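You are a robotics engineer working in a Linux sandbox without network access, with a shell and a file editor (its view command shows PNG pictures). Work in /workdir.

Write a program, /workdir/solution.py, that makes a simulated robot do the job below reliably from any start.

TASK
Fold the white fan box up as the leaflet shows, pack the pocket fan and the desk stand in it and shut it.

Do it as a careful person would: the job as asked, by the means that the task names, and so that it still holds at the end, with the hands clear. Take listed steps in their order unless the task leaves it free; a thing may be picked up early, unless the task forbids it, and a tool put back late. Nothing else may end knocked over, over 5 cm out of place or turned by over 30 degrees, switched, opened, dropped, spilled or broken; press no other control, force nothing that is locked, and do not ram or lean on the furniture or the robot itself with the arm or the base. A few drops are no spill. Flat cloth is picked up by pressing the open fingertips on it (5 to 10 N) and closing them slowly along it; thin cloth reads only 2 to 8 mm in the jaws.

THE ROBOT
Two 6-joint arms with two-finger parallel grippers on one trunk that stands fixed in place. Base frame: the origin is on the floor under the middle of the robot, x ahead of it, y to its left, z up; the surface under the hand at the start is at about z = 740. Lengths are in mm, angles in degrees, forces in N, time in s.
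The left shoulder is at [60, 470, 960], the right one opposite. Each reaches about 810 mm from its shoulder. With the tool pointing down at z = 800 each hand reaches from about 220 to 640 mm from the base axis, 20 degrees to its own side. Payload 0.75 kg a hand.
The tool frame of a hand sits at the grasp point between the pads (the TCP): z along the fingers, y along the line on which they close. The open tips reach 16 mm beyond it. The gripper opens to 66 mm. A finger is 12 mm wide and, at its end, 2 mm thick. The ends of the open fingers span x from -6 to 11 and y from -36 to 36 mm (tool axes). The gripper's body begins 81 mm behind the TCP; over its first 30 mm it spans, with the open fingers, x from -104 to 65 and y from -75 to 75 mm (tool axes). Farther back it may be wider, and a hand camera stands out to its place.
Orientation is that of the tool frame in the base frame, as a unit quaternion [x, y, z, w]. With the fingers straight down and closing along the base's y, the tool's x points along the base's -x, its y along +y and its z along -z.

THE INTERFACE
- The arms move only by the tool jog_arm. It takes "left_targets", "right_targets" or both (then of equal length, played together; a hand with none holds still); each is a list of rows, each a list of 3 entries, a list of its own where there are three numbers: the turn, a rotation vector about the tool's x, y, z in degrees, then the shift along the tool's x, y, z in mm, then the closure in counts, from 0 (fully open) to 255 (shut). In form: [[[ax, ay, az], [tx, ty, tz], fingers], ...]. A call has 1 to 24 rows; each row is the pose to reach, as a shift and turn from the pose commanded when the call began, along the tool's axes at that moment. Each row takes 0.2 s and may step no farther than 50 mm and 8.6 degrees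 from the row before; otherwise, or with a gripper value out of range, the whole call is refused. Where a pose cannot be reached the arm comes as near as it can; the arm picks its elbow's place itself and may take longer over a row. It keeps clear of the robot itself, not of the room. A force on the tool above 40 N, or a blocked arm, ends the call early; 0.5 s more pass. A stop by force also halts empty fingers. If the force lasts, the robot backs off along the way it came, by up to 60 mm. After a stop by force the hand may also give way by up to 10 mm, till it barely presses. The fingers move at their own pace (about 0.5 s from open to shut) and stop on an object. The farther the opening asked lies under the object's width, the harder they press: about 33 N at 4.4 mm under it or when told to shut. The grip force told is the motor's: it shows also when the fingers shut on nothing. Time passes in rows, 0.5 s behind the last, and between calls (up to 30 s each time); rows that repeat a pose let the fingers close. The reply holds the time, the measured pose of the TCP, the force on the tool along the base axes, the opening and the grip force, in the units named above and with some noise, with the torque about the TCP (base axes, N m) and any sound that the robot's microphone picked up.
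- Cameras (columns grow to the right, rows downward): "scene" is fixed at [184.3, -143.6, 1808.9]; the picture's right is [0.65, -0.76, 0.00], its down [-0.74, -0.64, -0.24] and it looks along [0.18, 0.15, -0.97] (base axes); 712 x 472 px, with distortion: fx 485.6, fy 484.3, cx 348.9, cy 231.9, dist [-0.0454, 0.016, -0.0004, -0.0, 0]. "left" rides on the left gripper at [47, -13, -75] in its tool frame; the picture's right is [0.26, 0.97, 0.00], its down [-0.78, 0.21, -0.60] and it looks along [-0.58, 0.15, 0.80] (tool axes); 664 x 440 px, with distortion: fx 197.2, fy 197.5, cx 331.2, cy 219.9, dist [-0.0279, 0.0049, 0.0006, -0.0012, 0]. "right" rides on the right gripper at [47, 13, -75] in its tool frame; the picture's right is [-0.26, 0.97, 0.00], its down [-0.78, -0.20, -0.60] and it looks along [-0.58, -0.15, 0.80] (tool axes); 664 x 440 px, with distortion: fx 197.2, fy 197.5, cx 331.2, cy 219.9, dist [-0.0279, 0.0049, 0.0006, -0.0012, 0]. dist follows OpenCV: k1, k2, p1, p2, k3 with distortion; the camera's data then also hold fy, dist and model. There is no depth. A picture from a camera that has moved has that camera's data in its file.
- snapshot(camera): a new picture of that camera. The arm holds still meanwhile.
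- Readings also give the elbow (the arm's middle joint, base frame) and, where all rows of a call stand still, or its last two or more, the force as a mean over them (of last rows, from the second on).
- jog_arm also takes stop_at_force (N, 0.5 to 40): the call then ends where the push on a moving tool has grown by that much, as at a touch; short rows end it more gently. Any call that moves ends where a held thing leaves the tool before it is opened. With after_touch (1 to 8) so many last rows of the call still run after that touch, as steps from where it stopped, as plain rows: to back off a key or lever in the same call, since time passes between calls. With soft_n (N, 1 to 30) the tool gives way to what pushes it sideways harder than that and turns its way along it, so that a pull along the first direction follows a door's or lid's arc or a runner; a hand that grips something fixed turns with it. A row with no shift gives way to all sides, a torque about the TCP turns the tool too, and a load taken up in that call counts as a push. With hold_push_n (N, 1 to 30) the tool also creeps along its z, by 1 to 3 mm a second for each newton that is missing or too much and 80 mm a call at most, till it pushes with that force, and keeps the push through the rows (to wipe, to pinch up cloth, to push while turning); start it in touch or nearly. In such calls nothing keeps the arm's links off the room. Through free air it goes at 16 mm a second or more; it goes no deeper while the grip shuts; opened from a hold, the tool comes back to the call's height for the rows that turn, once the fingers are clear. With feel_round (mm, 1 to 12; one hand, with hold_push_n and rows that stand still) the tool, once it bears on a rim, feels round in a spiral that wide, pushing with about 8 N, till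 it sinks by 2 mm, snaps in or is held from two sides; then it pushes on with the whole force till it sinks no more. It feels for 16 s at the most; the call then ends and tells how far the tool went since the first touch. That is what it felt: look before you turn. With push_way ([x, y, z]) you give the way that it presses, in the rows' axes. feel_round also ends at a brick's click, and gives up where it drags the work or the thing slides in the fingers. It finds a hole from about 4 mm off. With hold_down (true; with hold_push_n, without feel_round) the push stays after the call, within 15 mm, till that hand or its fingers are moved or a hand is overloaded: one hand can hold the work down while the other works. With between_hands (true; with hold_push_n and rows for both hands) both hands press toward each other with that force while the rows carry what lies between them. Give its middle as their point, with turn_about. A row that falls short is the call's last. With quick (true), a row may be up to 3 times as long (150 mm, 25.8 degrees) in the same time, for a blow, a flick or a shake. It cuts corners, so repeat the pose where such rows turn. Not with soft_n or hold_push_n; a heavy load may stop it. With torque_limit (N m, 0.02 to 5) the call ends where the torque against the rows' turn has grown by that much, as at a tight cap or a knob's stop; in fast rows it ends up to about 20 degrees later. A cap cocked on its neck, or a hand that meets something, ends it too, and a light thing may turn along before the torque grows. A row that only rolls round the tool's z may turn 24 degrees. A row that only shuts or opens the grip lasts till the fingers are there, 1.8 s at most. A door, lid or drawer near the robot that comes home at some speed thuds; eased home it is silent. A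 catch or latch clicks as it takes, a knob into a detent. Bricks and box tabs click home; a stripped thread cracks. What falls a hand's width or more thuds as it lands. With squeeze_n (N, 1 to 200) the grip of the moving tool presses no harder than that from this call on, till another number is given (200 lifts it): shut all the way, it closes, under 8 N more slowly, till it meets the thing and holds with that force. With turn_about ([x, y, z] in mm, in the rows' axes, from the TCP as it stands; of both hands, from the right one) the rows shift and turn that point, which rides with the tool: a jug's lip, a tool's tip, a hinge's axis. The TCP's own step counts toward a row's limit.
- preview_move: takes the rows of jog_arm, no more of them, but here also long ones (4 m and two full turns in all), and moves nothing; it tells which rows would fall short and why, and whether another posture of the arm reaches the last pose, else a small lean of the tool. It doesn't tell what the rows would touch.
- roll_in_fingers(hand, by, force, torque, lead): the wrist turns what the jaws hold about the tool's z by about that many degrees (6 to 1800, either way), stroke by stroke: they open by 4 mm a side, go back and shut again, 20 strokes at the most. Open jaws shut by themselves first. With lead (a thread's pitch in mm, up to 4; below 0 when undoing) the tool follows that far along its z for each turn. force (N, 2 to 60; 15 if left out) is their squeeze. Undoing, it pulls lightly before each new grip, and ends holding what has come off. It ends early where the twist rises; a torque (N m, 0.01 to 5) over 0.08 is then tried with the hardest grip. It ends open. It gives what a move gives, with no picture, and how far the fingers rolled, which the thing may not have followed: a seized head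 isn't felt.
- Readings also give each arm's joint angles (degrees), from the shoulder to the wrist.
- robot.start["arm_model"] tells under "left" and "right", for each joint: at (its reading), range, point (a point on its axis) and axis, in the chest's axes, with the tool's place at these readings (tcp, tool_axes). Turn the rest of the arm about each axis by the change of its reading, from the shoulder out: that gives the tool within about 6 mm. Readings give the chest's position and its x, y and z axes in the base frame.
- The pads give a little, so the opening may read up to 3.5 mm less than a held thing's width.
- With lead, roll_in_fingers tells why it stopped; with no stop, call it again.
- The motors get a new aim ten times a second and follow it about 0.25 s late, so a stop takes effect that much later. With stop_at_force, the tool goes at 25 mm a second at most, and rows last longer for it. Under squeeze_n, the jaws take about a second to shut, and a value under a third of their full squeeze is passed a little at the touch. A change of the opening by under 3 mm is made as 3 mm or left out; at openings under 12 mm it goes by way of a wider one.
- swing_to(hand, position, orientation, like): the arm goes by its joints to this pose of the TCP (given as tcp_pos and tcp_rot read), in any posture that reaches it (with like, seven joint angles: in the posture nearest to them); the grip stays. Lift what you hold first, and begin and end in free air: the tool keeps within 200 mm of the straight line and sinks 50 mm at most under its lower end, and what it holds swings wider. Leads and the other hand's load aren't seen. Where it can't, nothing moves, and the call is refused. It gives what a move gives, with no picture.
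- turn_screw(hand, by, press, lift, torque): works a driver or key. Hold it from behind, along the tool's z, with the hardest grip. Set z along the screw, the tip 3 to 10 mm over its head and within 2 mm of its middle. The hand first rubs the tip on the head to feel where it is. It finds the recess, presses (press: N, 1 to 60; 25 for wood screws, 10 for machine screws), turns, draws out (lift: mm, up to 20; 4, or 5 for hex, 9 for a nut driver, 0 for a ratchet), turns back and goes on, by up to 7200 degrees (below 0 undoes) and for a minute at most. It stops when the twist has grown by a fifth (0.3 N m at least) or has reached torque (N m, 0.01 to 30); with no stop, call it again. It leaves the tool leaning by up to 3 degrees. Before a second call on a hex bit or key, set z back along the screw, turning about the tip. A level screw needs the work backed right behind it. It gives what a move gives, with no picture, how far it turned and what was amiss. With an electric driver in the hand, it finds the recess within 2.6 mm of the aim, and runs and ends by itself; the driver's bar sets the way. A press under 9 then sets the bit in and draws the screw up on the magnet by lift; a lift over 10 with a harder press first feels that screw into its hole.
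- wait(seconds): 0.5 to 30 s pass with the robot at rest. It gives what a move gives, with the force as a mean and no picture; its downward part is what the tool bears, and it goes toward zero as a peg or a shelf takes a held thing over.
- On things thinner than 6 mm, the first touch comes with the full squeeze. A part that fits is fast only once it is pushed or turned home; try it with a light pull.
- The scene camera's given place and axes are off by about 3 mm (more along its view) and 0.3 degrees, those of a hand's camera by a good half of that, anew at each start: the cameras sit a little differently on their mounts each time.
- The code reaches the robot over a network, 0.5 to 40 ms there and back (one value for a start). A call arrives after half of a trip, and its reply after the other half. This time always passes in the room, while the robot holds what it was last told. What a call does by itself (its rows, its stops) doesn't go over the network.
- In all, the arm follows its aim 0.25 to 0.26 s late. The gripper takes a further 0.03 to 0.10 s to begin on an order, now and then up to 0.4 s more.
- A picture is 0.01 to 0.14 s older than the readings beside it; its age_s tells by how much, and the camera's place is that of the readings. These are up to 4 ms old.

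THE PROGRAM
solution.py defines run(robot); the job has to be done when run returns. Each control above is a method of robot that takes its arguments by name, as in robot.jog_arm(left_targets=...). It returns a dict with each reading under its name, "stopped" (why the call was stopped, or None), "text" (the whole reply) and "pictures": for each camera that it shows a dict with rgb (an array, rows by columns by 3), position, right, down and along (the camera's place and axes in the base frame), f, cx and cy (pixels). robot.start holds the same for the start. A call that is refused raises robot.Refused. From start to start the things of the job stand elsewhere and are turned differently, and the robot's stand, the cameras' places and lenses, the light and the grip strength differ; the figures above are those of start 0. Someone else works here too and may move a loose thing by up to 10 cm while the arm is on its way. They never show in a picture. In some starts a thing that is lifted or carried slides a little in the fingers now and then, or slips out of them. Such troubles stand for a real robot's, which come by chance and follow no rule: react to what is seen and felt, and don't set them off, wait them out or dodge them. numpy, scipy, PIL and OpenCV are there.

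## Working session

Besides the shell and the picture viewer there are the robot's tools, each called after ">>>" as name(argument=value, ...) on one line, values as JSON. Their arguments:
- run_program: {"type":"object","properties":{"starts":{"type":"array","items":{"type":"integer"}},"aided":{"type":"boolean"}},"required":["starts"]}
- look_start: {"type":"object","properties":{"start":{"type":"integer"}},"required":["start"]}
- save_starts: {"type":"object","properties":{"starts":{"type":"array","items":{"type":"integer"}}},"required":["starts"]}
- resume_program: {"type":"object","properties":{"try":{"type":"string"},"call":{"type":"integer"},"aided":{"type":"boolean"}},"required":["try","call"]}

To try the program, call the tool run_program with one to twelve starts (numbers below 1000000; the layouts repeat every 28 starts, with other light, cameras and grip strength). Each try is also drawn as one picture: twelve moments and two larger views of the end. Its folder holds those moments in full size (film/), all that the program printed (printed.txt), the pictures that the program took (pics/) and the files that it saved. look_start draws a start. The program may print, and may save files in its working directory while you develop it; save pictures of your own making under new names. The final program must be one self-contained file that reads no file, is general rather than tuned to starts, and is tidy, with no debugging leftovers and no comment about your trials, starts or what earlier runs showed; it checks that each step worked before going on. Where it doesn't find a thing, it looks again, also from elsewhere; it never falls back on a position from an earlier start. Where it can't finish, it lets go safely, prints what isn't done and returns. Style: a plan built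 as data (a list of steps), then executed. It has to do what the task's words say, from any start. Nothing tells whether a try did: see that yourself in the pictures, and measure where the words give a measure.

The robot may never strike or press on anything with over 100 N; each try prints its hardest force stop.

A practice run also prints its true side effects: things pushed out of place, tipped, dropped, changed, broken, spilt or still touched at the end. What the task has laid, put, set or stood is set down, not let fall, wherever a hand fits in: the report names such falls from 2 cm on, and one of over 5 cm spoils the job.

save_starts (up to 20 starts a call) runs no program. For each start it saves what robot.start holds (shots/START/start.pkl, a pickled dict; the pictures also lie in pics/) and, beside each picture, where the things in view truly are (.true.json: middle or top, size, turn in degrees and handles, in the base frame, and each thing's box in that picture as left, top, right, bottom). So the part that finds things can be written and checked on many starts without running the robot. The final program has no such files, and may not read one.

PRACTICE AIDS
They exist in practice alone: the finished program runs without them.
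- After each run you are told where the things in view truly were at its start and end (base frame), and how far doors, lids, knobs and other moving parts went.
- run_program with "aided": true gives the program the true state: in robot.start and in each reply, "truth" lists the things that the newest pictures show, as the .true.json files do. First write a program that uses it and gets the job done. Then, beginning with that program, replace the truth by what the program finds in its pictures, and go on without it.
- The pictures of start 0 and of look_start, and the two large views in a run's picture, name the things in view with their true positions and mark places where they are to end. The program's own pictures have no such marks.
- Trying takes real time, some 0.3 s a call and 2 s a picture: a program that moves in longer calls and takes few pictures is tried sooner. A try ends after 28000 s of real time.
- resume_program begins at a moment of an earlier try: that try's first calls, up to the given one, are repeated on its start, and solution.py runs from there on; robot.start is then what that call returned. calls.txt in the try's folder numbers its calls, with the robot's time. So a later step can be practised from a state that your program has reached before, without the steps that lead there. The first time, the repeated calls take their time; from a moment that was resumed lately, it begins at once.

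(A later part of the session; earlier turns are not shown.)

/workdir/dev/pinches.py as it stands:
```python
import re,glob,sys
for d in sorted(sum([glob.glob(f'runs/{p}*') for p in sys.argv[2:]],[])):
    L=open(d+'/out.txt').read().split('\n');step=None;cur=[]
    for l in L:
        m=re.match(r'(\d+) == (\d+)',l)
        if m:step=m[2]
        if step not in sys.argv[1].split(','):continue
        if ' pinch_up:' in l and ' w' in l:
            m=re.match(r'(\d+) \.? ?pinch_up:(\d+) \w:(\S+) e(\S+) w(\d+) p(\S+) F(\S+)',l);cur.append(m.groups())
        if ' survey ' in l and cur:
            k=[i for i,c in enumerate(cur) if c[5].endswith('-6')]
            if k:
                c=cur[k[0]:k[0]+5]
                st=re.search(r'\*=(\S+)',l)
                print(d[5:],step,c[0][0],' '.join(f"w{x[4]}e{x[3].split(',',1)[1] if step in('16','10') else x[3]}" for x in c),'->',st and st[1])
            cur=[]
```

>>> run_program(starts=[206,207,208,209,210,211,212,213,214], aided=true)

```text
start 206: the program ran to its end; ended at 1096 s after 711 calls; force stops 0; side effects: none; picture: runs/122_start206/film.png
truly, at the start (base frame, mm): white fan box middle [415.0, 102.0, 741.0], turned 169.0 degrees; pocket fan middle [430.0, 436.0, 751.0], turned -28.0 degrees; white fan box inside top [415.0, 101.0, 743.0], turned 169.0 degrees; desk stand middle [379.0, -247.0, 748.0], turned 49.0 degrees; white fan box right lid wing middle [243.0, -48.0, 741.0], turned to 0.0 degrees (shut 90.0, open 0.0); white fan box lid middle [383.0, -71.0, 741.0], turned to -0.0 degrees (shut 90.0, open 0.0); white fan box right back ear middle [248.0, 42.0, 741.0], turned to 0.0 degrees (shut 90.0, open 0.0); white fan box lid flap middle [368.0, -151.0, 741.0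], turned to -0.0 degrees (shut 90.0, open 0.0); white fan box back wall middle [399.0, 13.0, 741.0], turned to -0.0 degrees (shut 90.0, open 0.0); white fan box right side middle [265.0, 131.0, 741.0], turned to 0.0 degrees (shut 90.0, open 0.0); white fan box inner wall middle [443.0, 250.0, 741.0], turned to -0.0 degrees (shut 90.0, open 0.0); white fan box wall top middle [437.0, 221.0, 741.0], turned to -0.0 degrees (shut 90.0, open 0.0); white fan box front wall middle [432.0, 192.0, 741.0], turned to -0.0 degrees (shut 90.0, open 0.0); white fan box right front ear middle [281.0, 219.0, 741.0], turned to -0.0 degrees (shut 90.0, open 0.0); white fan box left lid wing middle [522.0, -100.0, 741.0], turned to 0.0 degrees (shut 90.0, open 0.0); white fan box left back ear middle [549.0, -14.0, 741.0], turned to 0.0 degrees (shut 90.0, open 0.0)
truly, at the end (base frame, mm): white fan box middle [400.0, 28.0, 741.0], turned -172.0 degrees; white fan box wall top middle [391.0, 89.0, 795.0], turned to 90.1 degrees (shut 90.0, open 0.0); white fan box front wall middle [390.0, 92.0, 768.0], turned to 89.5 degrees (shut 90.0, open 0.0); white fan box inner wall middle [391.0, 85.0, 769.0], turned to 89.1 degrees (shut 90.0, open 0.0); white fan box lid flap middle [392.0, 80.0, 766.0], turned to 84.3 degrees (shut 90.0, open 0.0); white fan box right back ear middle [312.0, -46.0, 768.0], turned to 89.5 degrees (shut 90.0, open 0.0); white fan box lid middle [401.0, 21.0, 791.0], turned to 95.4 degrees (shut 90.0, open 0.0); white fan box back wall middle [409.0, -36.0, 768.0], turned to 87.8 degrees (shut 90.0, open 0.0); white fan box right side middle [274.0, 10.0, 768.0], turned to 89.8 degrees (shut 90.0, open 0.0); white fan box right lid wing middle [282.0,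 6.0, 772.0], turned to 96.8 degrees (shut 90.0, open 0.0)
truly, parts that move: white fan box right lid wing turns from 90 (shut) to 0 (open) degrees: 0 at the start, 0 to 172 on the way, 96.8 at the end; white fan box lid turns from 90 (shut) to 0 (open) degrees: -0 at the start, -0.1 to 95.4 on the way, 95.4 at the end; white fan box right back ear turns from 90 (shut) to 0 (open) degrees: 0 at the start, -24.1 to 159.6 on the way, 89.5 at the end; white fan box lid flap turns from 90 (shut) to 0 (open) degrees: -0 at the start, -0 to 116.9 on the way, 84.3 at the end; white fan box back wall turns from 90 (shut) to 0 (open) degrees: -0 at the start, -0.2 to 90.5 on the way, 87.8 at the end; white fan box right side turns from 90 (shut) to 0 (open) degrees: 0 at the start, 0 to 144.9 on the way, 89.8 at the end; white fan box inner wall turns from 90 (shut) to 0 (open) degrees: -0 at the start, -0 to 130 on the way, 89.1 at the end; white fan box wall top turns from 90 (shut) to 0 (open) degrees: -0 at the start, -0.6 to 94 on the way, 90.1 at the end

start 207: the program ran to its end; ended at 1035 s after 663 calls; force stops 0; side effects: none; picture: runs/122_start207/film.png
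truly, at the start (base frame, mm): white fan box middle [346.0, 77.0, 741.0], turned -159.0 degrees; pocket fan middle [369.0, 431.0, 751.0], turned -66.0 degrees; white fan box inside top [347.0, 75.0, 743.0], turned -159.0 degrees; desk stand middle [326.0, -314.0, 748.0], turned -51.0 degrees; white fan box right back ear middle [235.0, -61.0, 741.0], turned to 0.0 degrees (shut 90.0, open 0.0); white fan box left front ear middle [458.0, 215.0, 741.0], turned to -0.0 degrees (shut 90.0, open 0.0); white fan box right lid wing middle [278.0, -141.0, 741.0], turned to 0.0 degrees (shut 90.0, open 0.0); white fan box back wall middle [379.0, -8.0, 741.0], turned to -0.0 degrees (shut 90.0, open 0.0); white fan box right side middle [203.0, 23.0, 741.0], turned to 0.0 degrees (shut 90.0, open 0.0); white fan box lid middle [409.0, -88.0, 741.0], turned to -0.0 degrees (shut 90.0, open 0.0); white fan box inner wall middle [293.0, 217.0, 741.0], turned to -0.0 degrees (shut 90.0, open 0.0); white fan box wall top middle [304.0, 190.0, 741.0], turned to -0.0 degrees (shut 90.0, open 0.0); white fan box front wall middle [314.0, 162.0, 741.0], turned to -0.0 degrees (shut 90.0, open 0.0); white fan box lid flap middle [437.0, -164.0, 741.0], turned to -0.0 degrees (shut 90.0, open 0.0); white fan box left side middle [490.0, 131.0, 741.0], turned to 0.0 degrees (shut 90.0, open 0.0); white fan box right front ear middle [171.0, 107.0, 741.0], turned to -0.0 degrees (shut 90.0, open 0.0)
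truly, at the end (base frame, mm): white fan box middle [407.0, 27.0, 741.0], turned -170.0 degrees; white fan box wall top middle [397.0, 87.0, 795.0], turned to 90.1 degrees (shut 90.0, open 0.0); white fan box front wall middle [396.0, 91.0, 768.0], turned to 89.5 degrees (shut 90.0, open 0.0); white fan box inner wall middle [397.0, 84.0, 769.0], turned to 89.1 degrees (shut 90.0, open 0.0); white fan box lid flap middle [398.0, 79.0, 766.0], turned to 84.4 degrees (shut 90.0, open 0.0); white fan box right back ear middle [322.0, -50.0, 768.0], turned to 89.7 degrees (shut 90.0, open 0.0); white fan box back wall middle [418.0, -37.0, 768.0], turned to 87.8 degrees (shut 90.0, open 0.0); white fan box lid middle [408.0, 20.0, 791.0], turned to 95.4 degrees (shut 90.0, open 0.0)
truly, parts that move: white fan box right back ear turns from 90 (shut) to 0 (open) degrees: 0 at the start, -23.7 to 161.4 on the way, 89.7 at the end; white fan box left front ear turns from 90 (shut) to 0 (open) degrees: -0 at the start, -27.9 to 151.6 on the way, 89.6 at the end; white fan box right lid wing turns from 90 (shut) to 0 (open) degrees: 0 at the start, 0 to 170.3 on the way, 94.7 at the end; white fan box back wall turns from 90 (shut) to 0 (open) degrees: -0 at the start, -0.1 to 90.6 on the way, 87.8 at the end; white fan box right side turns from 90 (shut) to 0 (open) degrees: 0 at the start, 0 to 144.8 on the way, 89.8 at the end; white fan box lid turns from 90 (shut) to 0 (open) degrees: -0 at the start, -0.1 to 95.4 on the way, 95.4 at the end; white fan box inner wall turns from 90 (shut) to 0 (open) degrees: -0 at the start, -0 to 133.4 on the way, 89.1 at the end; white fan box wall top turns from 90 (shut) to 0 (open) degrees: -0 at the start, -0 to 94.1 on the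 way, 90.1 at the end

start 208: the program ran to its end; ended at 1038 s after 683 calls; force stops 0; side effects: none; picture: runs/122_start208/film.png
truly, at the start (base frame, mm): white fan box middle [363.0, -69.0, 741.0], turned -166.0 degrees; pocket fan middle [417.0, 321.0, 751.0], turned -161.0 degrees; white fan box inside top [364.0, -71.0, 743.0], turned -166.0 degrees; desk stand middle [325.0, -441.0, 748.0], turned 179.0 degrees; white fan box lid middle [408.0, -240.0, 741.0], turned to -0.0 degrees (shut 90.0, open 0.0); white fan box back wall middle [386.0, -157.0, 741.0], turned to -0.0 degrees (shut 90.0, open 0.0); white fan box inner wall middle [326.0, 76.0, 741.0], turned to -0.0 degrees (shut 90.0, open 0.0); white fan box wall top middle [333.0, 48.0, 741.0], turned to -0.0 degrees (shut 90.0, open 0.0); white fan box front wall middle [341.0, 19.0, 741.0], turned to -0.0 degrees (shut 90.0, open 0.0); white fan box lid flap middle [428.0, -318.0, 741.0], turned to -0.0 degrees (shut 90.0, open 0.0); white fan box right lid wing middle [271.0, -278.0, 741.0], turned to 0.0 degrees (shut 90.0, open 0.0); white fan box right back ear middle [238.0, -195.0, 741.0], turned to 0.0 degrees (shut 90.0, open 0.0); white fan box left lid wing middle [545.0, -207.0, 741.0], turned to 0.0 degrees (shut 90.0, open 0.0); white fan box left front ear middle [489.0, 56.0, 741.0], turned to -0.0 degrees (shut 90.0, open 0.0); white fan box left back ear middle [534.0, -118.0, 741.0], turned to 0.0 degrees (shut 90.0, open 0.0); white fan box right front ear middle [193.0, -20.0, 741.0], turned to -0.0 degrees (shut 90.0, open 0.0)
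truly, at the end (base frame, mm): white fan box middle [399.0, 30.0, 741.0], turned -171.0 degrees; white fan box wall top middle [389.0, 91.0, 795.0], turned to 87.7 degrees (shut 90.0, open 0.0); white fan box front wall middle [389.0, 94.0, 768.0], turned to 89.5 degrees (shut 90.0, open 0.0); white fan box inner wall middle [390.0, 87.0, 769.0], turned to 91.5 degrees (shut 90.0, open 0.0); white fan box right back ear middle [312.0, -45.0, 768.0], turned to 89.5 degrees (shut 90.0, open 0.0); white fan box lid middle [400.0, 23.0, 791.0], turned to 95.4 degrees (shut 90.0, open 0.0); white fan box back wall middle [409.0, -34.0, 768.0], turned to 87.8 degrees (shut 90.0, open 0.0); white fan box right side middle [274.0, 11.0, 768.0], turned to 89.8 degrees (shut 90.0, open 0.0)
truly, parts that move: white fan box lid turns from 90 (shut) to 0 (open) degrees: -0 at the start, -0.1 to 95.4 on the way, 95.4 at the end; white fan box back wall turns from 90 (shut) to 0 (open) degrees: -0 at the start, -0.5 to 90.5 on the way, 87.8 at the end; white fan box inner wall turns from 90 (shut) to 0 (open) degrees: -0 at the start, -0 to 127 on the way, 91.5 at the end; white fan box wall top turns from 90 (shut) to 0 (open) degrees: -0 at the start, -0 to 94 on the way, 87.7 at the end; white fan box front wall turns from 90 (shut) to 0 (open) degrees: -0 at the start, -0.1 to 90.6 on the way, 89.5 at the end; white fan box lid flap turns from 90 (shut) to 0 (open) degrees: -0 at the start, -0 to 116.9 on the way, 84.4 at the end; white fan box right lid wing turns from 90 (shut) to 0 (open) degrees: 0 at the start, 0 to 171.8 on the way, 94.6 at the end; white fan box right back ear turns from 90 (shut) to 0 (open) degrees: 0 at the start, -23.5 to 160.7 on the way, 89.5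 at the end

start 209: the program ran to its end; ended at 1185 s after 748 calls; force stops 0; side effects: none; picture: runs/122_start209/film.png
truly, at the start (base frame, mm): white fan box middle [311.0, 88.0, 741.0], turned -178.0 degrees; pocket fan middle [387.0, 384.0, 751.0], turned 178.0 degrees; white fan box inside top [311.0, 86.0, 743.0], turned -178.0 degrees; desk stand middle [432.0, -239.0, 748.0], turned 55.0 degrees; white fan box back wall middle [314.0, -3.0, 741.0], turned to -0.0 degrees (shut 90.0, open 0.0); white fan box left front ear middle [460.0, 184.0, 741.0], turned to -0.0 degrees (shut 90.0, open 0.0); white fan box inner wall middle [305.0, 238.0, 741.0], turned to -0.0 degrees (shut 90.0, open 0.0); white fan box lid middle [317.0, -88.0, 741.0], turned to -0.0 degrees (shut 90.0, open 0.0); white fan box wall top middle [306.0, 209.0, 741.0], turned to -0.0 degrees (shut 90.0, open 0.0); white fan box front wall middle [307.0, 179.0, 741.0], turned to -0.0 degrees (shut 90.0, open 0.0); white fan box right back ear middle [161.0, -7.0, 741.0], turned to 0.0 degrees (shut 90.0, open 0.0); white fan box right lid wing middle [176.0, -96.0, 741.0], turned to 0.0 degrees (shut 90.0, open 0.0); white fan box lid flap middle [320.0, -169.0, 741.0], turned to -0.0 degrees (shut 90.0, open 0.0); white fan box left lid wing middle [458.0, -86.0, 741.0], turned to 0.0 degrees (shut 90.0, open 0.0); white fan box right side middle [158.0, 83.0, 741.0], turned to 0.0 degrees (shut 90.0, open 0.0); white fan box left back ear middle [467.0, 4.0, 741.0], turned to 0.0 degrees (shut 90.0, open 0.0)
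truly, at the end (base frame, mm): white fan box middle [399.0, 30.0, 741.0], turned -170.0 degrees; white fan box wall top middle [388.0, 90.0, 795.0], turned to 89.6 degrees (shut 90.0, open 0.0); white fan box front wall middle [387.0, 94.0, 768.0], turned to 89.5 degrees (shut 90.0, open 0.0); white fan box inner wall middle [389.0, 87.0, 769.0], turned to 89.6 degrees (shut 90.0, open 0.0); white fan box lid flap middle [389.0, 82.0, 766.0], turned to 84.4 degrees (shut 90.0, open 0.0); white fan box right back ear middle [313.0, -47.0, 768.0], turned to 89.5 degrees (shut 90.0, open 0.0); white fan box back wall middle [410.0, -34.0, 768.0], turned to 87.8 degrees (shut 90.0, open 0.0); white fan box lid middle [400.0, 23.0, 791.0], turned to 95.4 degrees (shut 90.0, open 0.0); white fan box right side middle [274.0, 8.0, 768.0], turned to 89.8 degrees (shut 90.0, open 0.0)
truly, parts that move: white fan box back wall turns from 90 (shut) to 0 (open) degrees: -0 at the start, -0.2 to 90.6 on the way, 87.8 at the end; white fan box left front ear turns from 90 (shut) to 0 (open) degrees: -0 at the start, -26.3 to 152.6 on the way, 89.6 at the end; white fan box inner wall turns from 90 (shut) to 0 (open) degrees: -0 at the start, -0 to 131.3 on the way, 89.6 at the end; white fan box lid turns from 90 (shut) to 0 (open) degrees: -0 at the start, -0.2 to 95.4 on the way, 95.4 at the end; white fan box wall top turns from 90 (shut) to 0 (open) degrees: -0 at the start, -0.7 to 94.1 on the way, 89.6 at the end; white fan box front wall turns from 90 (shut) to 0 (open) degrees: -0 at the start, -0.1 to 90.6 on the way, 89.5 at the end; white fan box right back ear turns from 90 (shut) to 0 (open) degrees: 0 at the start, -25.6 to 158.2 on the way, 89.5 at the end; white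 fan box right lid wing turns from 90 (shut) to 0 (open) degrees: 0 at the start, 0 to 172 on the way, 98.5 at the end

start 210: the program ran to its end; ended at 1077 s after 704 calls; force stops 0; side effects: none; picture: runs/122_start210/film.png
truly, at the start (base frame, mm): white fan box middle [364.0, -93.0, 741.0], turned 171.0 degrees; pocket fan middle [349.0, 266.0, 751.0], turned -75.0 degrees; white fan box inside top [363.0, -95.0, 743.0], turned 171.0 degrees; desk stand middle [295.0, -491.0, 748.0], turned -172.0 degrees; white fan box left lid wing middle [476.0, -292.0, 741.0], turned to 0.0 degrees (shut 90.0, open 0.0); white fan box lid flap middle [324.0, -347.0, 741.0], turned to -0.0 degrees (shut 90.0, open 0.0); white fan box wall top middle [382.0, 26.0, 741.0], turned to -0.0 degrees (shut 90.0, open 0.0); white fan box front wall middle [378.0, -3.0, 741.0], turned to -0.0 degrees (shut 90.0, open 0.0); white fan box lid middle [336.0, -267.0, 741.0], turned to -0.0 degrees (shut 90.0, open 0.0); white fan box inner wall middle [387.0, 55.0, 741.0], turned to -0.0 degrees (shut 90.0, open 0.0); white fan box left back ear middle [501.0, -206.0, 741.0], turned to 0.0 degrees (shut 90.0, open 0.0); white fan box right front ear middle [226.0, 20.0, 741.0], turned to -0.0 degrees (shut 90.0, open 0.0); white fan box back wall middle [350.0, -183.0, 741.0], turned to -0.0 degrees (shut 90.0, open 0.0); leaflet middle [656.0, -195.0, 873.0], turned -91.0 degrees; white fan box right side middle [212.0, -69.0, 741.0], turned to 0.0 degrees (shut 90.0, open 0.0); white fan box left front ear middle [529.0, -28.0, 741.0], turned to -0.0 degrees (shut 90.0, open 0.0)
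truly, at the end (base frame, mm): white fan box middle [394.0, 39.0, 741.0], turned -169.0 degrees; white fan box wall top middle [382.0, 99.0, 795.0], turned to 87.6 degrees (shut 90.0, open 0.0); white fan box front wall middle [382.0, 102.0, 768.0], turned to 89.5 degrees (shut 90.0, open 0.0); white fan box inner wall middle [383.0, 95.0, 769.0], turned to 91.6 degrees (shut 90.0, open 0.0); white fan box lid flap middle [384.0, 91.0, 766.0], turned to 84.4 degrees (shut 90.0, open 0.0); white fan box right back ear middle [309.0, -39.0, 768.0], turned to 89.5 degrees (shut 90.0, open 0.0); leaflet middle [657.0, -195.0, 873.0], turned -91.0 degrees; white fan box lid middle [395.0, 32.0, 791.0], turned to 95.4 degrees (shut 90.0, open 0.0); white fan box back wall middle [406.0, -25.0, 768.0], turned to 87.8 degrees (shut 90.0, open 0.0); white fan box right side middle [269.0, 15.0, 768.0], turned to 89.8 degrees (shut 90.0, open 0.0); white fan box right lid wing middle [277.0, 12.0, 772.0], turned to 97.9 degrees (shut 90.0, open 0.0)
truly, parts that move: white fan box left lid wing turns from 90 (shut) to 0 (open) degrees: 0 at the start, 0 to 172 on the way, 98.6 at the end; white fan box lid flap turns from 90 (shut) to 0 (open) degrees: -0 at the start, -0 to 117.7 on the way, 84.4 at the end; white fan box wall top turns from 90 (shut) to 0 (open) degrees: -0 at the start, -0.1 to 94.1 on the way, 87.6 at the end; white fan box front wall turns from 90 (shut) to 0 (open) degrees: -0 at the start, -0.1 to 90.6 on the way, 89.5 at the end; white fan box lid turns from 90 (shut) to 0 (open) degrees: -0 at the start, -0.1 to 95.4 on the way, 95.4 at the end; white fan box inner wall turns from 90 (shut) to 0 (open) degrees: -0 at the start, -0 to 135.7 on the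 way, 91.6 at the end; white fan box left back ear turns from 90 (shut) to 0 (open) degrees: 0 at the start, -31 to 160.2 on the way, 89.5 at the end; white fan box right front ear turns from 90 (shut) to 0 (open) degrees: -0 at the start, -27.3 to 151.3 on the way, 89.6 at the end

start 211: the program ran to its end; ended at 1067 s after 695 calls; force stops 0; side effects: none; picture: runs/122_start211/film.png
truly, at the start (base frame, mm): white fan box middle [397.0, -40.0, 741.0], turned 176.0 degrees; pocket fan middle [479.0, 234.0, 751.0], turned -149.0 degrees; white fan box inside top [397.0, -42.0, 743.0], turned 176.0 degrees; desk stand middle [344.0, -408.0, 748.0], turned 71.0 degrees; white fan box wall top middle [404.0, 80.0, 741.0], turned to -0.0 degrees (shut 90.0, open 0.0); white fan box front wall middle [402.0, 50.0, 741.0], turned to -0.0 degrees (shut 90.0, open 0.0); white fan box inner wall middle [406.0, 109.0, 741.0], turned to -0.0 degrees (shut 90.0, open 0.0); white fan box right front ear middle [250.0, 59.0, 741.0], turned to -0.0 degrees (shut 90.0, open 0.0); white fan box lid middle [386.0, -216.0, 741.0], turned to -0.0 degrees (shut 90.0, open 0.0); white fan box back wall middle [391.0, -131.0, 741.0], turned to -0.0 degrees (shut 90.0, open 0.0); white fan box right side middle [244.0, -31.0, 741.0], turned to 0.0 degrees (shut 90.0, open 0.0); white fan box lid flap middle [381.0, -297.0, 741.0], turned to -0.0 degrees (shut 90.0, open 0.0); white fan box right lid wing middle [245.0, -211.0, 741.0], turned to 0.0 degrees (shut 90.0, open 0.0); white fan box right back ear middle [239.0, -121.0, 741.0], turned to 0.0 degrees (shut 90.0, open 0.0); white fan box left lid wing middle [527.0, -228.0, 741.0], turned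 to 0.0 degrees (shut 90.0, open 0.0); white fan box left front ear middle [555.0, 40.0, 741.0], turned to -0.0 degrees (shut 90.0, open 0.0)
truly, at the end (base frame, mm): white fan box middle [400.0, 31.0, 741.0], turned -169.0 degrees; white fan box wall top middle [388.0, 91.0, 795.0], turned to 89.7 degrees (shut 90.0, open 0.0); white fan box front wall middle [388.0, 95.0, 768.0], turned to 89.5 degrees (shut 90.0, open 0.0); white fan box inner wall middle [389.0, 88.0, 769.0], turned to 89.5 degrees (shut 90.0, open 0.0); white fan box lid flap middle [390.0, 83.0, 766.0], turned to 84.4 degrees (shut 90.0, open 0.0); white fan box right back ear middle [315.0, -47.0, 768.0], turned to 89.5 degrees (shut 90.0, open 0.0); white fan box lid middle [401.0, 24.0, 791.0], turned to 95.4 degrees (shut 90.0, open 0.0); white fan box back wall middle [412.0, -33.0, 768.0], turned to 87.8 degrees (shut 90.0, open 0.0); white fan box right side middle [275.0, 8.0, 768.0], turned to 89.8 degrees (shut 90.0, open 0.0)
truly, parts that move: white fan box wall top turns from 90 (shut) to 0 (open) degrees: -0 at the start, -0.8 to 93.8 on the way, 89.7 at the end; white fan box front wall turns from 90 (shut) to 0 (open) degrees: -0 at the start, -0.1 to 90.7 on the way, 89.5 at the end; white fan box inner wall turns from 90 (shut) to 0 (open) degrees: -0 at the start, -0 to 129.4 on the way, 89.5 at the end; white fan box right front ear turns from 90 (shut) to 0 (open) degrees: -0 at the start, -27.1 to 151.1 on the way, 89.6 at the end; white fan box lid turns from 90 (shut) to 0 (open) degrees: -0 at the start, -0.1 to 95.4 on the way, 95.4 at the end; white fan box back wall turns from 90 (shut) to 0 (open) degrees: -0 at the start, -0.2 to 90.6 on the way, 87.8 at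 the end; white fan box right side turns from 90 (shut) to 0 (open) degrees: 0 at the start, 0 to 146 on the way, 89.8 at the end; white fan box lid flap turns from 90 (shut) to 0 (open) degrees: -0 at the start, -0 to 117.6 on the way, 84.4 at the end

start 212: the program ran to its end; ended at 1060 s after 701 calls; force stops 0; side effects: none; picture: runs/122_start212/film.png
truly, at the start (base frame, mm): white fan box middle [391.0, -114.0, 741.0], turned -171.0 degrees; pocket fan middle [445.0, 212.0, 751.0], turned -7.0 degrees; white fan box inside top [391.0, -115.0, 743.0], turned -171.0 degrees; desk stand middle [584.0, -444.0, 748.0], turned 8.0 degrees; white fan box inner wall middle [368.0, 35.0, 741.0], turned to -0.0 degrees (shut 90.0, open 0.0); white fan box wall top middle [373.0, 6.0, 741.0], turned to -0.0 degrees (shut 90.0, open 0.0); white fan box front wall middle [377.0, -24.0, 741.0], turned to -0.0 degrees (shut 90.0, open 0.0); white fan box right front ear middle [226.0, -47.0, 741.0], turned to -0.0 degrees (shut 90.0, open 0.0); white fan box left front ear middle [529.0, -2.0, 741.0], turned to -0.0 degrees (shut 90.0, open 0.0); white fan box right side middle [239.0, -136.0, 741.0], turned to 0.0 degrees (shut 90.0, open 0.0); white fan box left side middle [542.0, -91.0, 741.0], turned to 0.0 degrees (shut 90.0, open 0.0); white fan box back wall middle [404.0, -203.0, 741.0], turned to -0.0 degrees (shut 90.0, open 0.0); white fan box right back ear middle [253.0, -225.0, 741.0], turned to 0.0 degrees (shut 90.0, open 0.0); white fan box left back ear middle [555.0, -180.0, 741.0], turned to 0.0 degrees (shut 90.0, open 0.0); leaflet middle [729.0, -73.0, 873.0], turned -98.0 degrees
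truly, at the end (base frame, mm): white fan box middle [403.0, 26.0, 741.0], turned -171.0 degrees; white fan box wall top middle [393.0, 86.0, 795.0], turned to 89.8 degrees (shut 90.0, open 0.0); white fan box front wall middle [393.0, 90.0, 768.0], turned to 89.5 degrees (shut 90.0, open 0.0); white fan box inner wall middle [394.0, 83.0, 769.0], turned to 89.5 degrees (shut 90.0, open 0.0); white fan box lid flap middle [394.0, 78.0, 766.0], turned to 84.4 degrees (shut 90.0, open 0.0); white fan box right back ear middle [317.0, -50.0, 768.0], turned to 89.5 degrees (shut 90.0, open 0.0); white fan box lid middle [404.0, 19.0, 791.0], turned to 95.4 degrees (shut 90.0, open 0.0); white fan box back wall middle [413.0, -38.0, 768.0], turned to 87.8 degrees (shut 90.0, open 0.0); white fan box right side middle [278.0, 6.0, 768.0], turned to 89.8 degrees (shut 90.0, open 0.0); white fan box right lid wing middle [286.0, 2.0, 772.0], turned to 97.8 degrees (shut 90.0, open 0.0)
truly, parts that move: white fan box inner wall turns from 90 (shut) to 0 (open) degrees: -0 at the start, -0 to 132.6 on the way, 89.5 at the end; white fan box wall top turns from 90 (shut) to 0 (open) degrees: -0 at the start, -0.8 to 94 on the way, 89.8 at the end; white fan box front wall turns from 90 (shut) to 0 (open) degrees: -0 at the start, -0.1 to 90.6 on the way, 89.5 at the end; white fan box right front ear turns from 90 (shut) to 0 (open) degrees: -0 at the start, -26.8 to 151.9 on the way, 89.6 at the end; white fan box left front ear turns from 90 (shut) to 0 (open) degrees: -0 at the start, -21.4 to 151.4 on the way, 89.6 at the end; white fan box right side turns from 90 (shut) to 0 (open) degrees: 0 at the start, 0 to 145.9 on the way, 89.8 at the end; white fan box left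 side turns from 90 (shut) to 0 (open) degrees: 0 at the start, 0 to 144 on the way, 89.8 at the end; white fan box back wall turns from 90 (shut) to 0 (open) degrees: -0 at the start, -0.1 to 90.5 on the way, 87.8 at the end

start 213: the program ran to its end; ended at 1061 s after 674 calls; force stops 0; side effects: none; picture: runs/122_start213/film.png
truly, at the start (base frame, mm): white fan box middle [320.0, 18.0, 741.0], turned -166.0 degrees; pocket fan middle [363.0, 433.0, 751.0], turned 5.0 degrees; white fan box inside top [321.0, 17.0, 743.0], turned -166.0 degrees; desk stand middle [279.0, -332.0, 748.0], turned 45.0 degrees; white fan box back wall middle [342.0, -70.0, 741.0], turned to -0.0 degrees (shut 90.0, open 0.0); white fan box lid middle [362.0, -153.0, 741.0], turned to -0.0 degrees (shut 90.0, open 0.0); white fan box lid flap middle [381.0, -232.0, 741.0], turned to -0.0 degrees (shut 90.0, open 0.0); white fan box right back ear middle [193.0, -105.0, 741.0], turned to 0.0 degrees (shut 90.0, open 0.0); white fan box right lid wing middle [225.0, -189.0, 741.0], turned to 0.0 degrees (shut 90.0, open 0.0); white fan box left back ear middle [490.0, -33.0, 741.0], turned to 0.0 degrees (shut 90.0, open 0.0); white fan box left lid wing middle [500.0, -122.0, 741.0], turned to 0.0 degrees (shut 90.0, open 0.0); white fan box left front ear middle [447.0, 142.0, 741.0], turned to -0.0 degrees (shut 90.0, open 0.0); white fan box right side middle [171.0, -18.0, 741.0], turned to 0.0 degrees (shut 90.0, open 0.0); white fan box inner wall middle [285.0, 164.0, 741.0], turned to -0.0 degrees (shut 90.0, open 0.0); white fan box wall top middle [292.0, 136.0, 741.0], turned to -0.0 degrees (shut 90.0, open 0.0); white fan box left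 side middle [469.0, 55.0, 741.0], turned to 0.0 degrees (shut 90.0, open 0.0)
truly, at the end (base frame, mm): white fan box middle [398.0, 37.0, 741.0], turned -169.0 degrees; white fan box wall top middle [386.0, 97.0, 795.0], turned to 90.5 degrees (shut 90.0, open 0.0); white fan box front wall middle [386.0, 101.0, 768.0], turned to 89.5 degrees (shut 90.0, open 0.0); white fan box inner wall middle [387.0, 94.0, 768.0], turned to 88.8 degrees (shut 90.0, open 0.0); white fan box lid flap middle [388.0, 89.0, 766.0], turned to 84.3 degrees (shut 90.0, open 0.0); white fan box right back ear middle [314.0, -41.0, 768.0], turned to 89.5 degrees (shut 90.0, open 0.0); white fan box lid middle [399.0, 31.0, 791.0], turned to 95.4 degrees (shut 90.0, open 0.0); white fan box back wall middle [410.0, -26.0, 768.0], turned to 87.8 degrees (shut 90.0, open 0.0); white fan box right side middle [274.0, 13.0, 768.0], turned to 89.8 degrees (shut 90.0, open 0.0); white fan box right lid wing middle [281.0, 9.0, 772.0], turned to 96.7 degrees (shut 90.0, open 0.0)
truly, parts that move: white fan box back wall turns from 90 (shut) to 0 (open) degrees: -0 at the start, -0.3 to 90.6 on the way, 87.8 at the end; white fan box lid turns from 90 (shut) to 0 (open) degrees: -0 at the start, -0.4 to 95.4 on the way, 95.4 at the end; white fan box lid flap turns from 90 (shut) to 0 (open) degrees: -0 at the start, -0 to 117.1 on the way, 84.3 at the end; white fan box right back ear turns from 90 (shut) to 0 (open) degrees: 0 at the start, -27.9 to 158.1 on the way, 89.5 at the end; white fan box right lid wing turns from 90 (shut) to 0 (open) degrees: 0 at the start, 0 to 168.5 on the way, 96.7 at the end; white fan box left back ear turns from 90 (shut) to 0 (open) degrees: 0 at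 the start, -27.6 to 163.4 on the way, 89.5 at the end; white fan box left lid wing turns from 90 (shut) to 0 (open) degrees: 0 at the start, 0 to 169.3 on the way, 96.7 at the end; white fan box left front ear turns from 90 (shut) to 0 (open) degrees: -0 at the start, -27.7 to 155.9 on the way, 89.6 at the end

start 214: the program ran to its end; ended at 1058 s after 686 calls; force stops 0; side effects: none; picture: runs/122_start214/film.png
truly, at the start (base frame, mm): white fan box middle [392.0, 46.0, 741.0], turned 157.0 degrees; pocket fan middle [364.0, 386.0, 751.0], turned 12.0 degrees; white fan box inside top [391.0, 44.0, 743.0], turned 157.0 degrees; desk stand middle [379.0, -304.0, 748.0], turned -30.0 degrees; white fan box back wall middle [357.0, -38.0, 741.0], turned to -0.0 degrees (shut 90.0, open 0.0); white fan box lid middle [325.0, -117.0, 741.0], turned to -0.0 degrees (shut 90.0, open 0.0); white fan box lid flap middle [293.0, -192.0, 741.0], turned to -0.0 degrees (shut 90.0, open 0.0); white fan box left lid wing middle [454.0, -174.0, 741.0], turned to 0.0 degrees (shut 90.0, open 0.0); white fan box right lid wing middle [193.0, -66.0, 741.0], turned to 0.0 degrees (shut 90.0, open 0.0); white fan box left back ear middle [499.0, -96.0, 741.0], turned to 0.0 degrees (shut 90.0, open 0.0); white fan box right back ear middle [216.0, 21.0, 741.0], turned to 0.0 degrees (shut 90.0, open 0.0); white fan box left side middle [534.0, -13.0, 741.0], turned to 0.0 degrees (shut 90.0, open 0.0); white fan box right side middle [251.0, 104.0, 741.0], turned to 0.0 degrees (shut 90.0, open 0.0); white fan box right front ear middle [285.0, 187.0, 741.0], turned to -0.0 degrees (shut 90.0, open 0.0); white fan box front wall middle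 [427.0, 130.0, 741.0], turned to -0.0 degrees (shut 90.0, open 0.0); white fan box wall top middle [438.0, 157.0, 741.0], turned to -0.0 degrees (shut 90.0, open 0.0)
truly, at the end (base frame, mm): white fan box middle [399.0, 32.0, 741.0], turned -170.0 degrees; white fan box wall top middle [388.0, 92.0, 795.0], turned to 90.4 degrees (shut 90.0, open 0.0); white fan box front wall middle [387.0, 96.0, 768.0], turned to 89.5 degrees (shut 90.0, open 0.0); white fan box inner wall middle [389.0, 89.0, 768.0], turned to 88.9 degrees (shut 90.0, open 0.0); white fan box lid flap middle [389.0, 84.0, 766.0], turned to 84.4 degrees (shut 90.0, open 0.0); white fan box right back ear middle [315.0, -45.0, 768.0], turned to 89.5 degrees (shut 90.0, open 0.0); white fan box lid middle [400.0, 26.0, 791.0], turned to 95.4 degrees (shut 90.0, open 0.0); white fan box back wall middle [411.0, -32.0, 768.0], turned to 87.8 degrees (shut 90.0, open 0.0); white fan box right side middle [275.0, 9.0, 768.0], turned to 89.8 degrees (shut 90.0, open 0.0); white fan box right lid wing middle [282.0, 6.0, 772.0], turned to 97.3 degrees (shut 90.0, open 0.0)
truly, parts that move: white fan box back wall turns from 90 (shut) to 0 (open) degrees: -0 at the start, -0.2 to 90.5 on the way, 87.8 at the end; white fan box lid turns from 90 (shut) to 0 (open) degrees: -0 at the start, -0.1 to 95.4 on the way, 95.4 at the end; white fan box lid flap turns from 90 (shut) to 0 (open) degrees: -0 at the start, -0 to 117.4 on the way, 84.4 at the end; white fan box left lid wing turns from 90 (shut) to 0 (open) degrees: 0 at the start, 0 to 172 on the way, 98.8 at the end; white fan box right lid wing turns from 90 (shut) to 0 (open) degrees: 0 at the start, 0 to 170.3 on the way, 97.3 at the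 end; white fan box left back ear turns from 90 (shut) to 0 (open) degrees: 0 at the start, -40.1 to 162.4 on the way, 89.5 at the end; white fan box right back ear turns from 90 (shut) to 0 (open) degrees: 0 at the start, -23.2 to 156.8 on the way, 89.5 at the end; white fan box left side turns from 90 (shut) to 0 (open) degrees: 0 at the start, 0 to 149.9 on the way, 89.8 at the end
```

```bash
cd /workdir; dev/s 122 | cut -c1-220; for s in 2 3 10 14 15 16; do echo "step $s"; python3 dev/pinches.py $s 122 2>&1 | awk '{print $1, $NF}' | tr '\n' ';' | sed 's/122_start//g'; echo; done; python3 dev/pinches.py 16 122 | cut -c1-150
```

```text
## 122_start206 DONE 0@0 1@39 2@59 3@123 4@176 5@205 6@223 7@242 8@260 9@275 10@290 11@328 12@351 13@373 14@421 15@456 16@502 17@582 18@611 19@639 20@660
## 122_start207 DONE 0@0 1@39 2@43 3@97 4@149 5@178 6@198 7@218 8@239 9@254 10@269 11@310 12@333 13@355 14@401 15@440 16@488 17@534 18@562 19@591 20@612
## 122_start208 DONE 0@0 1@39 2@43 3@108 4@163 5@193 6@211 7@231 8@249 9@264 10@279 11@320 12@343 13@365 14@410 15@458 16@507 17@554 18@582 19@611 20@632
## 122_start209 DONE 0@0 1@39 2@59 3@130 4@183 5@212 6@230 7@250 8@268 9@283 10@298 11@338 12@361 13@409 14@457 15@494 16@540 17@620 18@649 19@676 20@697
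## 122_start210 DONE 0@0 1@39 2@61 3@114 4@166 5@197 6@217 7@235 8@264 9@279 10@294 11@337 12@360 13@382 14@430 15@478 16@527 17@574 18@603 19@632 20@653
   [10] 312 !! trouble pinch_up:127 stopped in row 7 (left hand): the held thing left the tool; the commanded pose is now the measured one
## 122_start211 DONE 0@0 1@39 2@61 3@111 4@165 5@194 6@212 7@231 8@250 9@265 10@280 11@321 12@344 13@392 14@440 15@474 16@521 17@568 18@595 19@623 20@644
## 122_start212 DONE 0@0 1@39 2@61 3@124 4@179 5@210 6@228 7@247 8@265 9@280 10@280 11@320 12@343 13@391 14@437 15@473 16@521 17@566 18@595 19@625 20@646
## 122_start213 DONE 0@0 1@39 2@43 3@96 4@149 5@178 6@196 7@216 8@234 9@249 10@264 11@304 12@327 13@349 14@415 15@450 16@499 17@545 18@573 19@602 20@623
## 122_start214 DONE 0@0 1@39 2@61 3@126 4@179 5@209 6@227 7@246 8@264 9@279 10@294 11@334 12@357 13@379 14@427 15@463 16@511 17@557 18@585 19@614 20@635
step 2
206 15/14;207 15/14;208 14/14;209 5/3;209 17/15;210 14/14;211 13/14;212 13/14;213 15/14;214 15/14;
step 3
206 14/14;207 14/14;208 14/14;209 13/14;210 14/14;211 13/14;212 14/14;213 15/15;214 14/14;
step 10
206 17/18;207 17/18;208 17/18;209 17/18;210 17/18;211 17/18;212 17/18;213 16/18;214 15/17;
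step 14
206 17/17;207 14/14;208 16/16;209 16/16;210 13/14;211 15/15;212 16/16;213 16/17;214 15/15;
step 15
206 18/18;207 17/17;208 17/17;209 16/18;210 18/17;211 18/17;212 18/17;213 17/18;214 17/18;
step 16
206 14/16;207 15/16;208 16/16;209 16/17;210 14/16;211 15/16;212 14/16;213 16/17;214 14/17;
122_start206 16 514 w66e-0.4,-1.2 w48e-2.2,-1.4 w48e-0.5,-1.8 w48e-0.4,-1.9 w42e-1.8,-2.9 -> 14/16
122_start207 16 499 w66e0.0,-1.0 w48e-2.1,-0.9 w48e0.1,-1.6 w47e0.1,-1.7 w42e-1.8,-3.0 -> 15/16
122_start208 16 519 w66e-0.1,0.6 w48e-2.0,0.5 w48e-0.4,0.2 w47e-0.5,0.1 w42e-2.2,-1.0 -> 16/16
122_start209 16 552 w66e0.6,-0.9 w47e-2.3,-0.7 w46e-1.0,-1.8 w45e-0.8,-1.8 w42e-1.0,-3.5 -> 16/17
122_start210 16 539 w66e-0.6,-0.2 w48e-2.4,0.0 w47e-0.7,-0.8 w47e-0.6,-0.9 w42e-2.2,-2.1 -> 14/16
122_start211 16 533 w66e-0.1,-0.8 w48e-2.7,-0.7 w47e-0.1,-1.3 w47e-0.0,-1.3 w42e-1.4,-2.8 -> 15/16
122_start212 16 531 w66e0.7,1.4 w48e-3.1,1.1 w48e-0.7,0.8 w46e-1.2,0.7 w42e-2.9,-1.3 -> 14/16
122_start213 16 510 w66e-0.0,-0.8 w48e-1.6,-0.8 w48e-0.5,-1.4 w47e-0.5,-1.5 w42e-1.9,-3.1 -> 16/17
122_start214 16 522 w66e0.0,-0.3 w48e-2.3,-0.1 w47e-0.3,-1.0 w47e-0.2,-1.0 w42e-1.9,-2.4 -> 14/17
```

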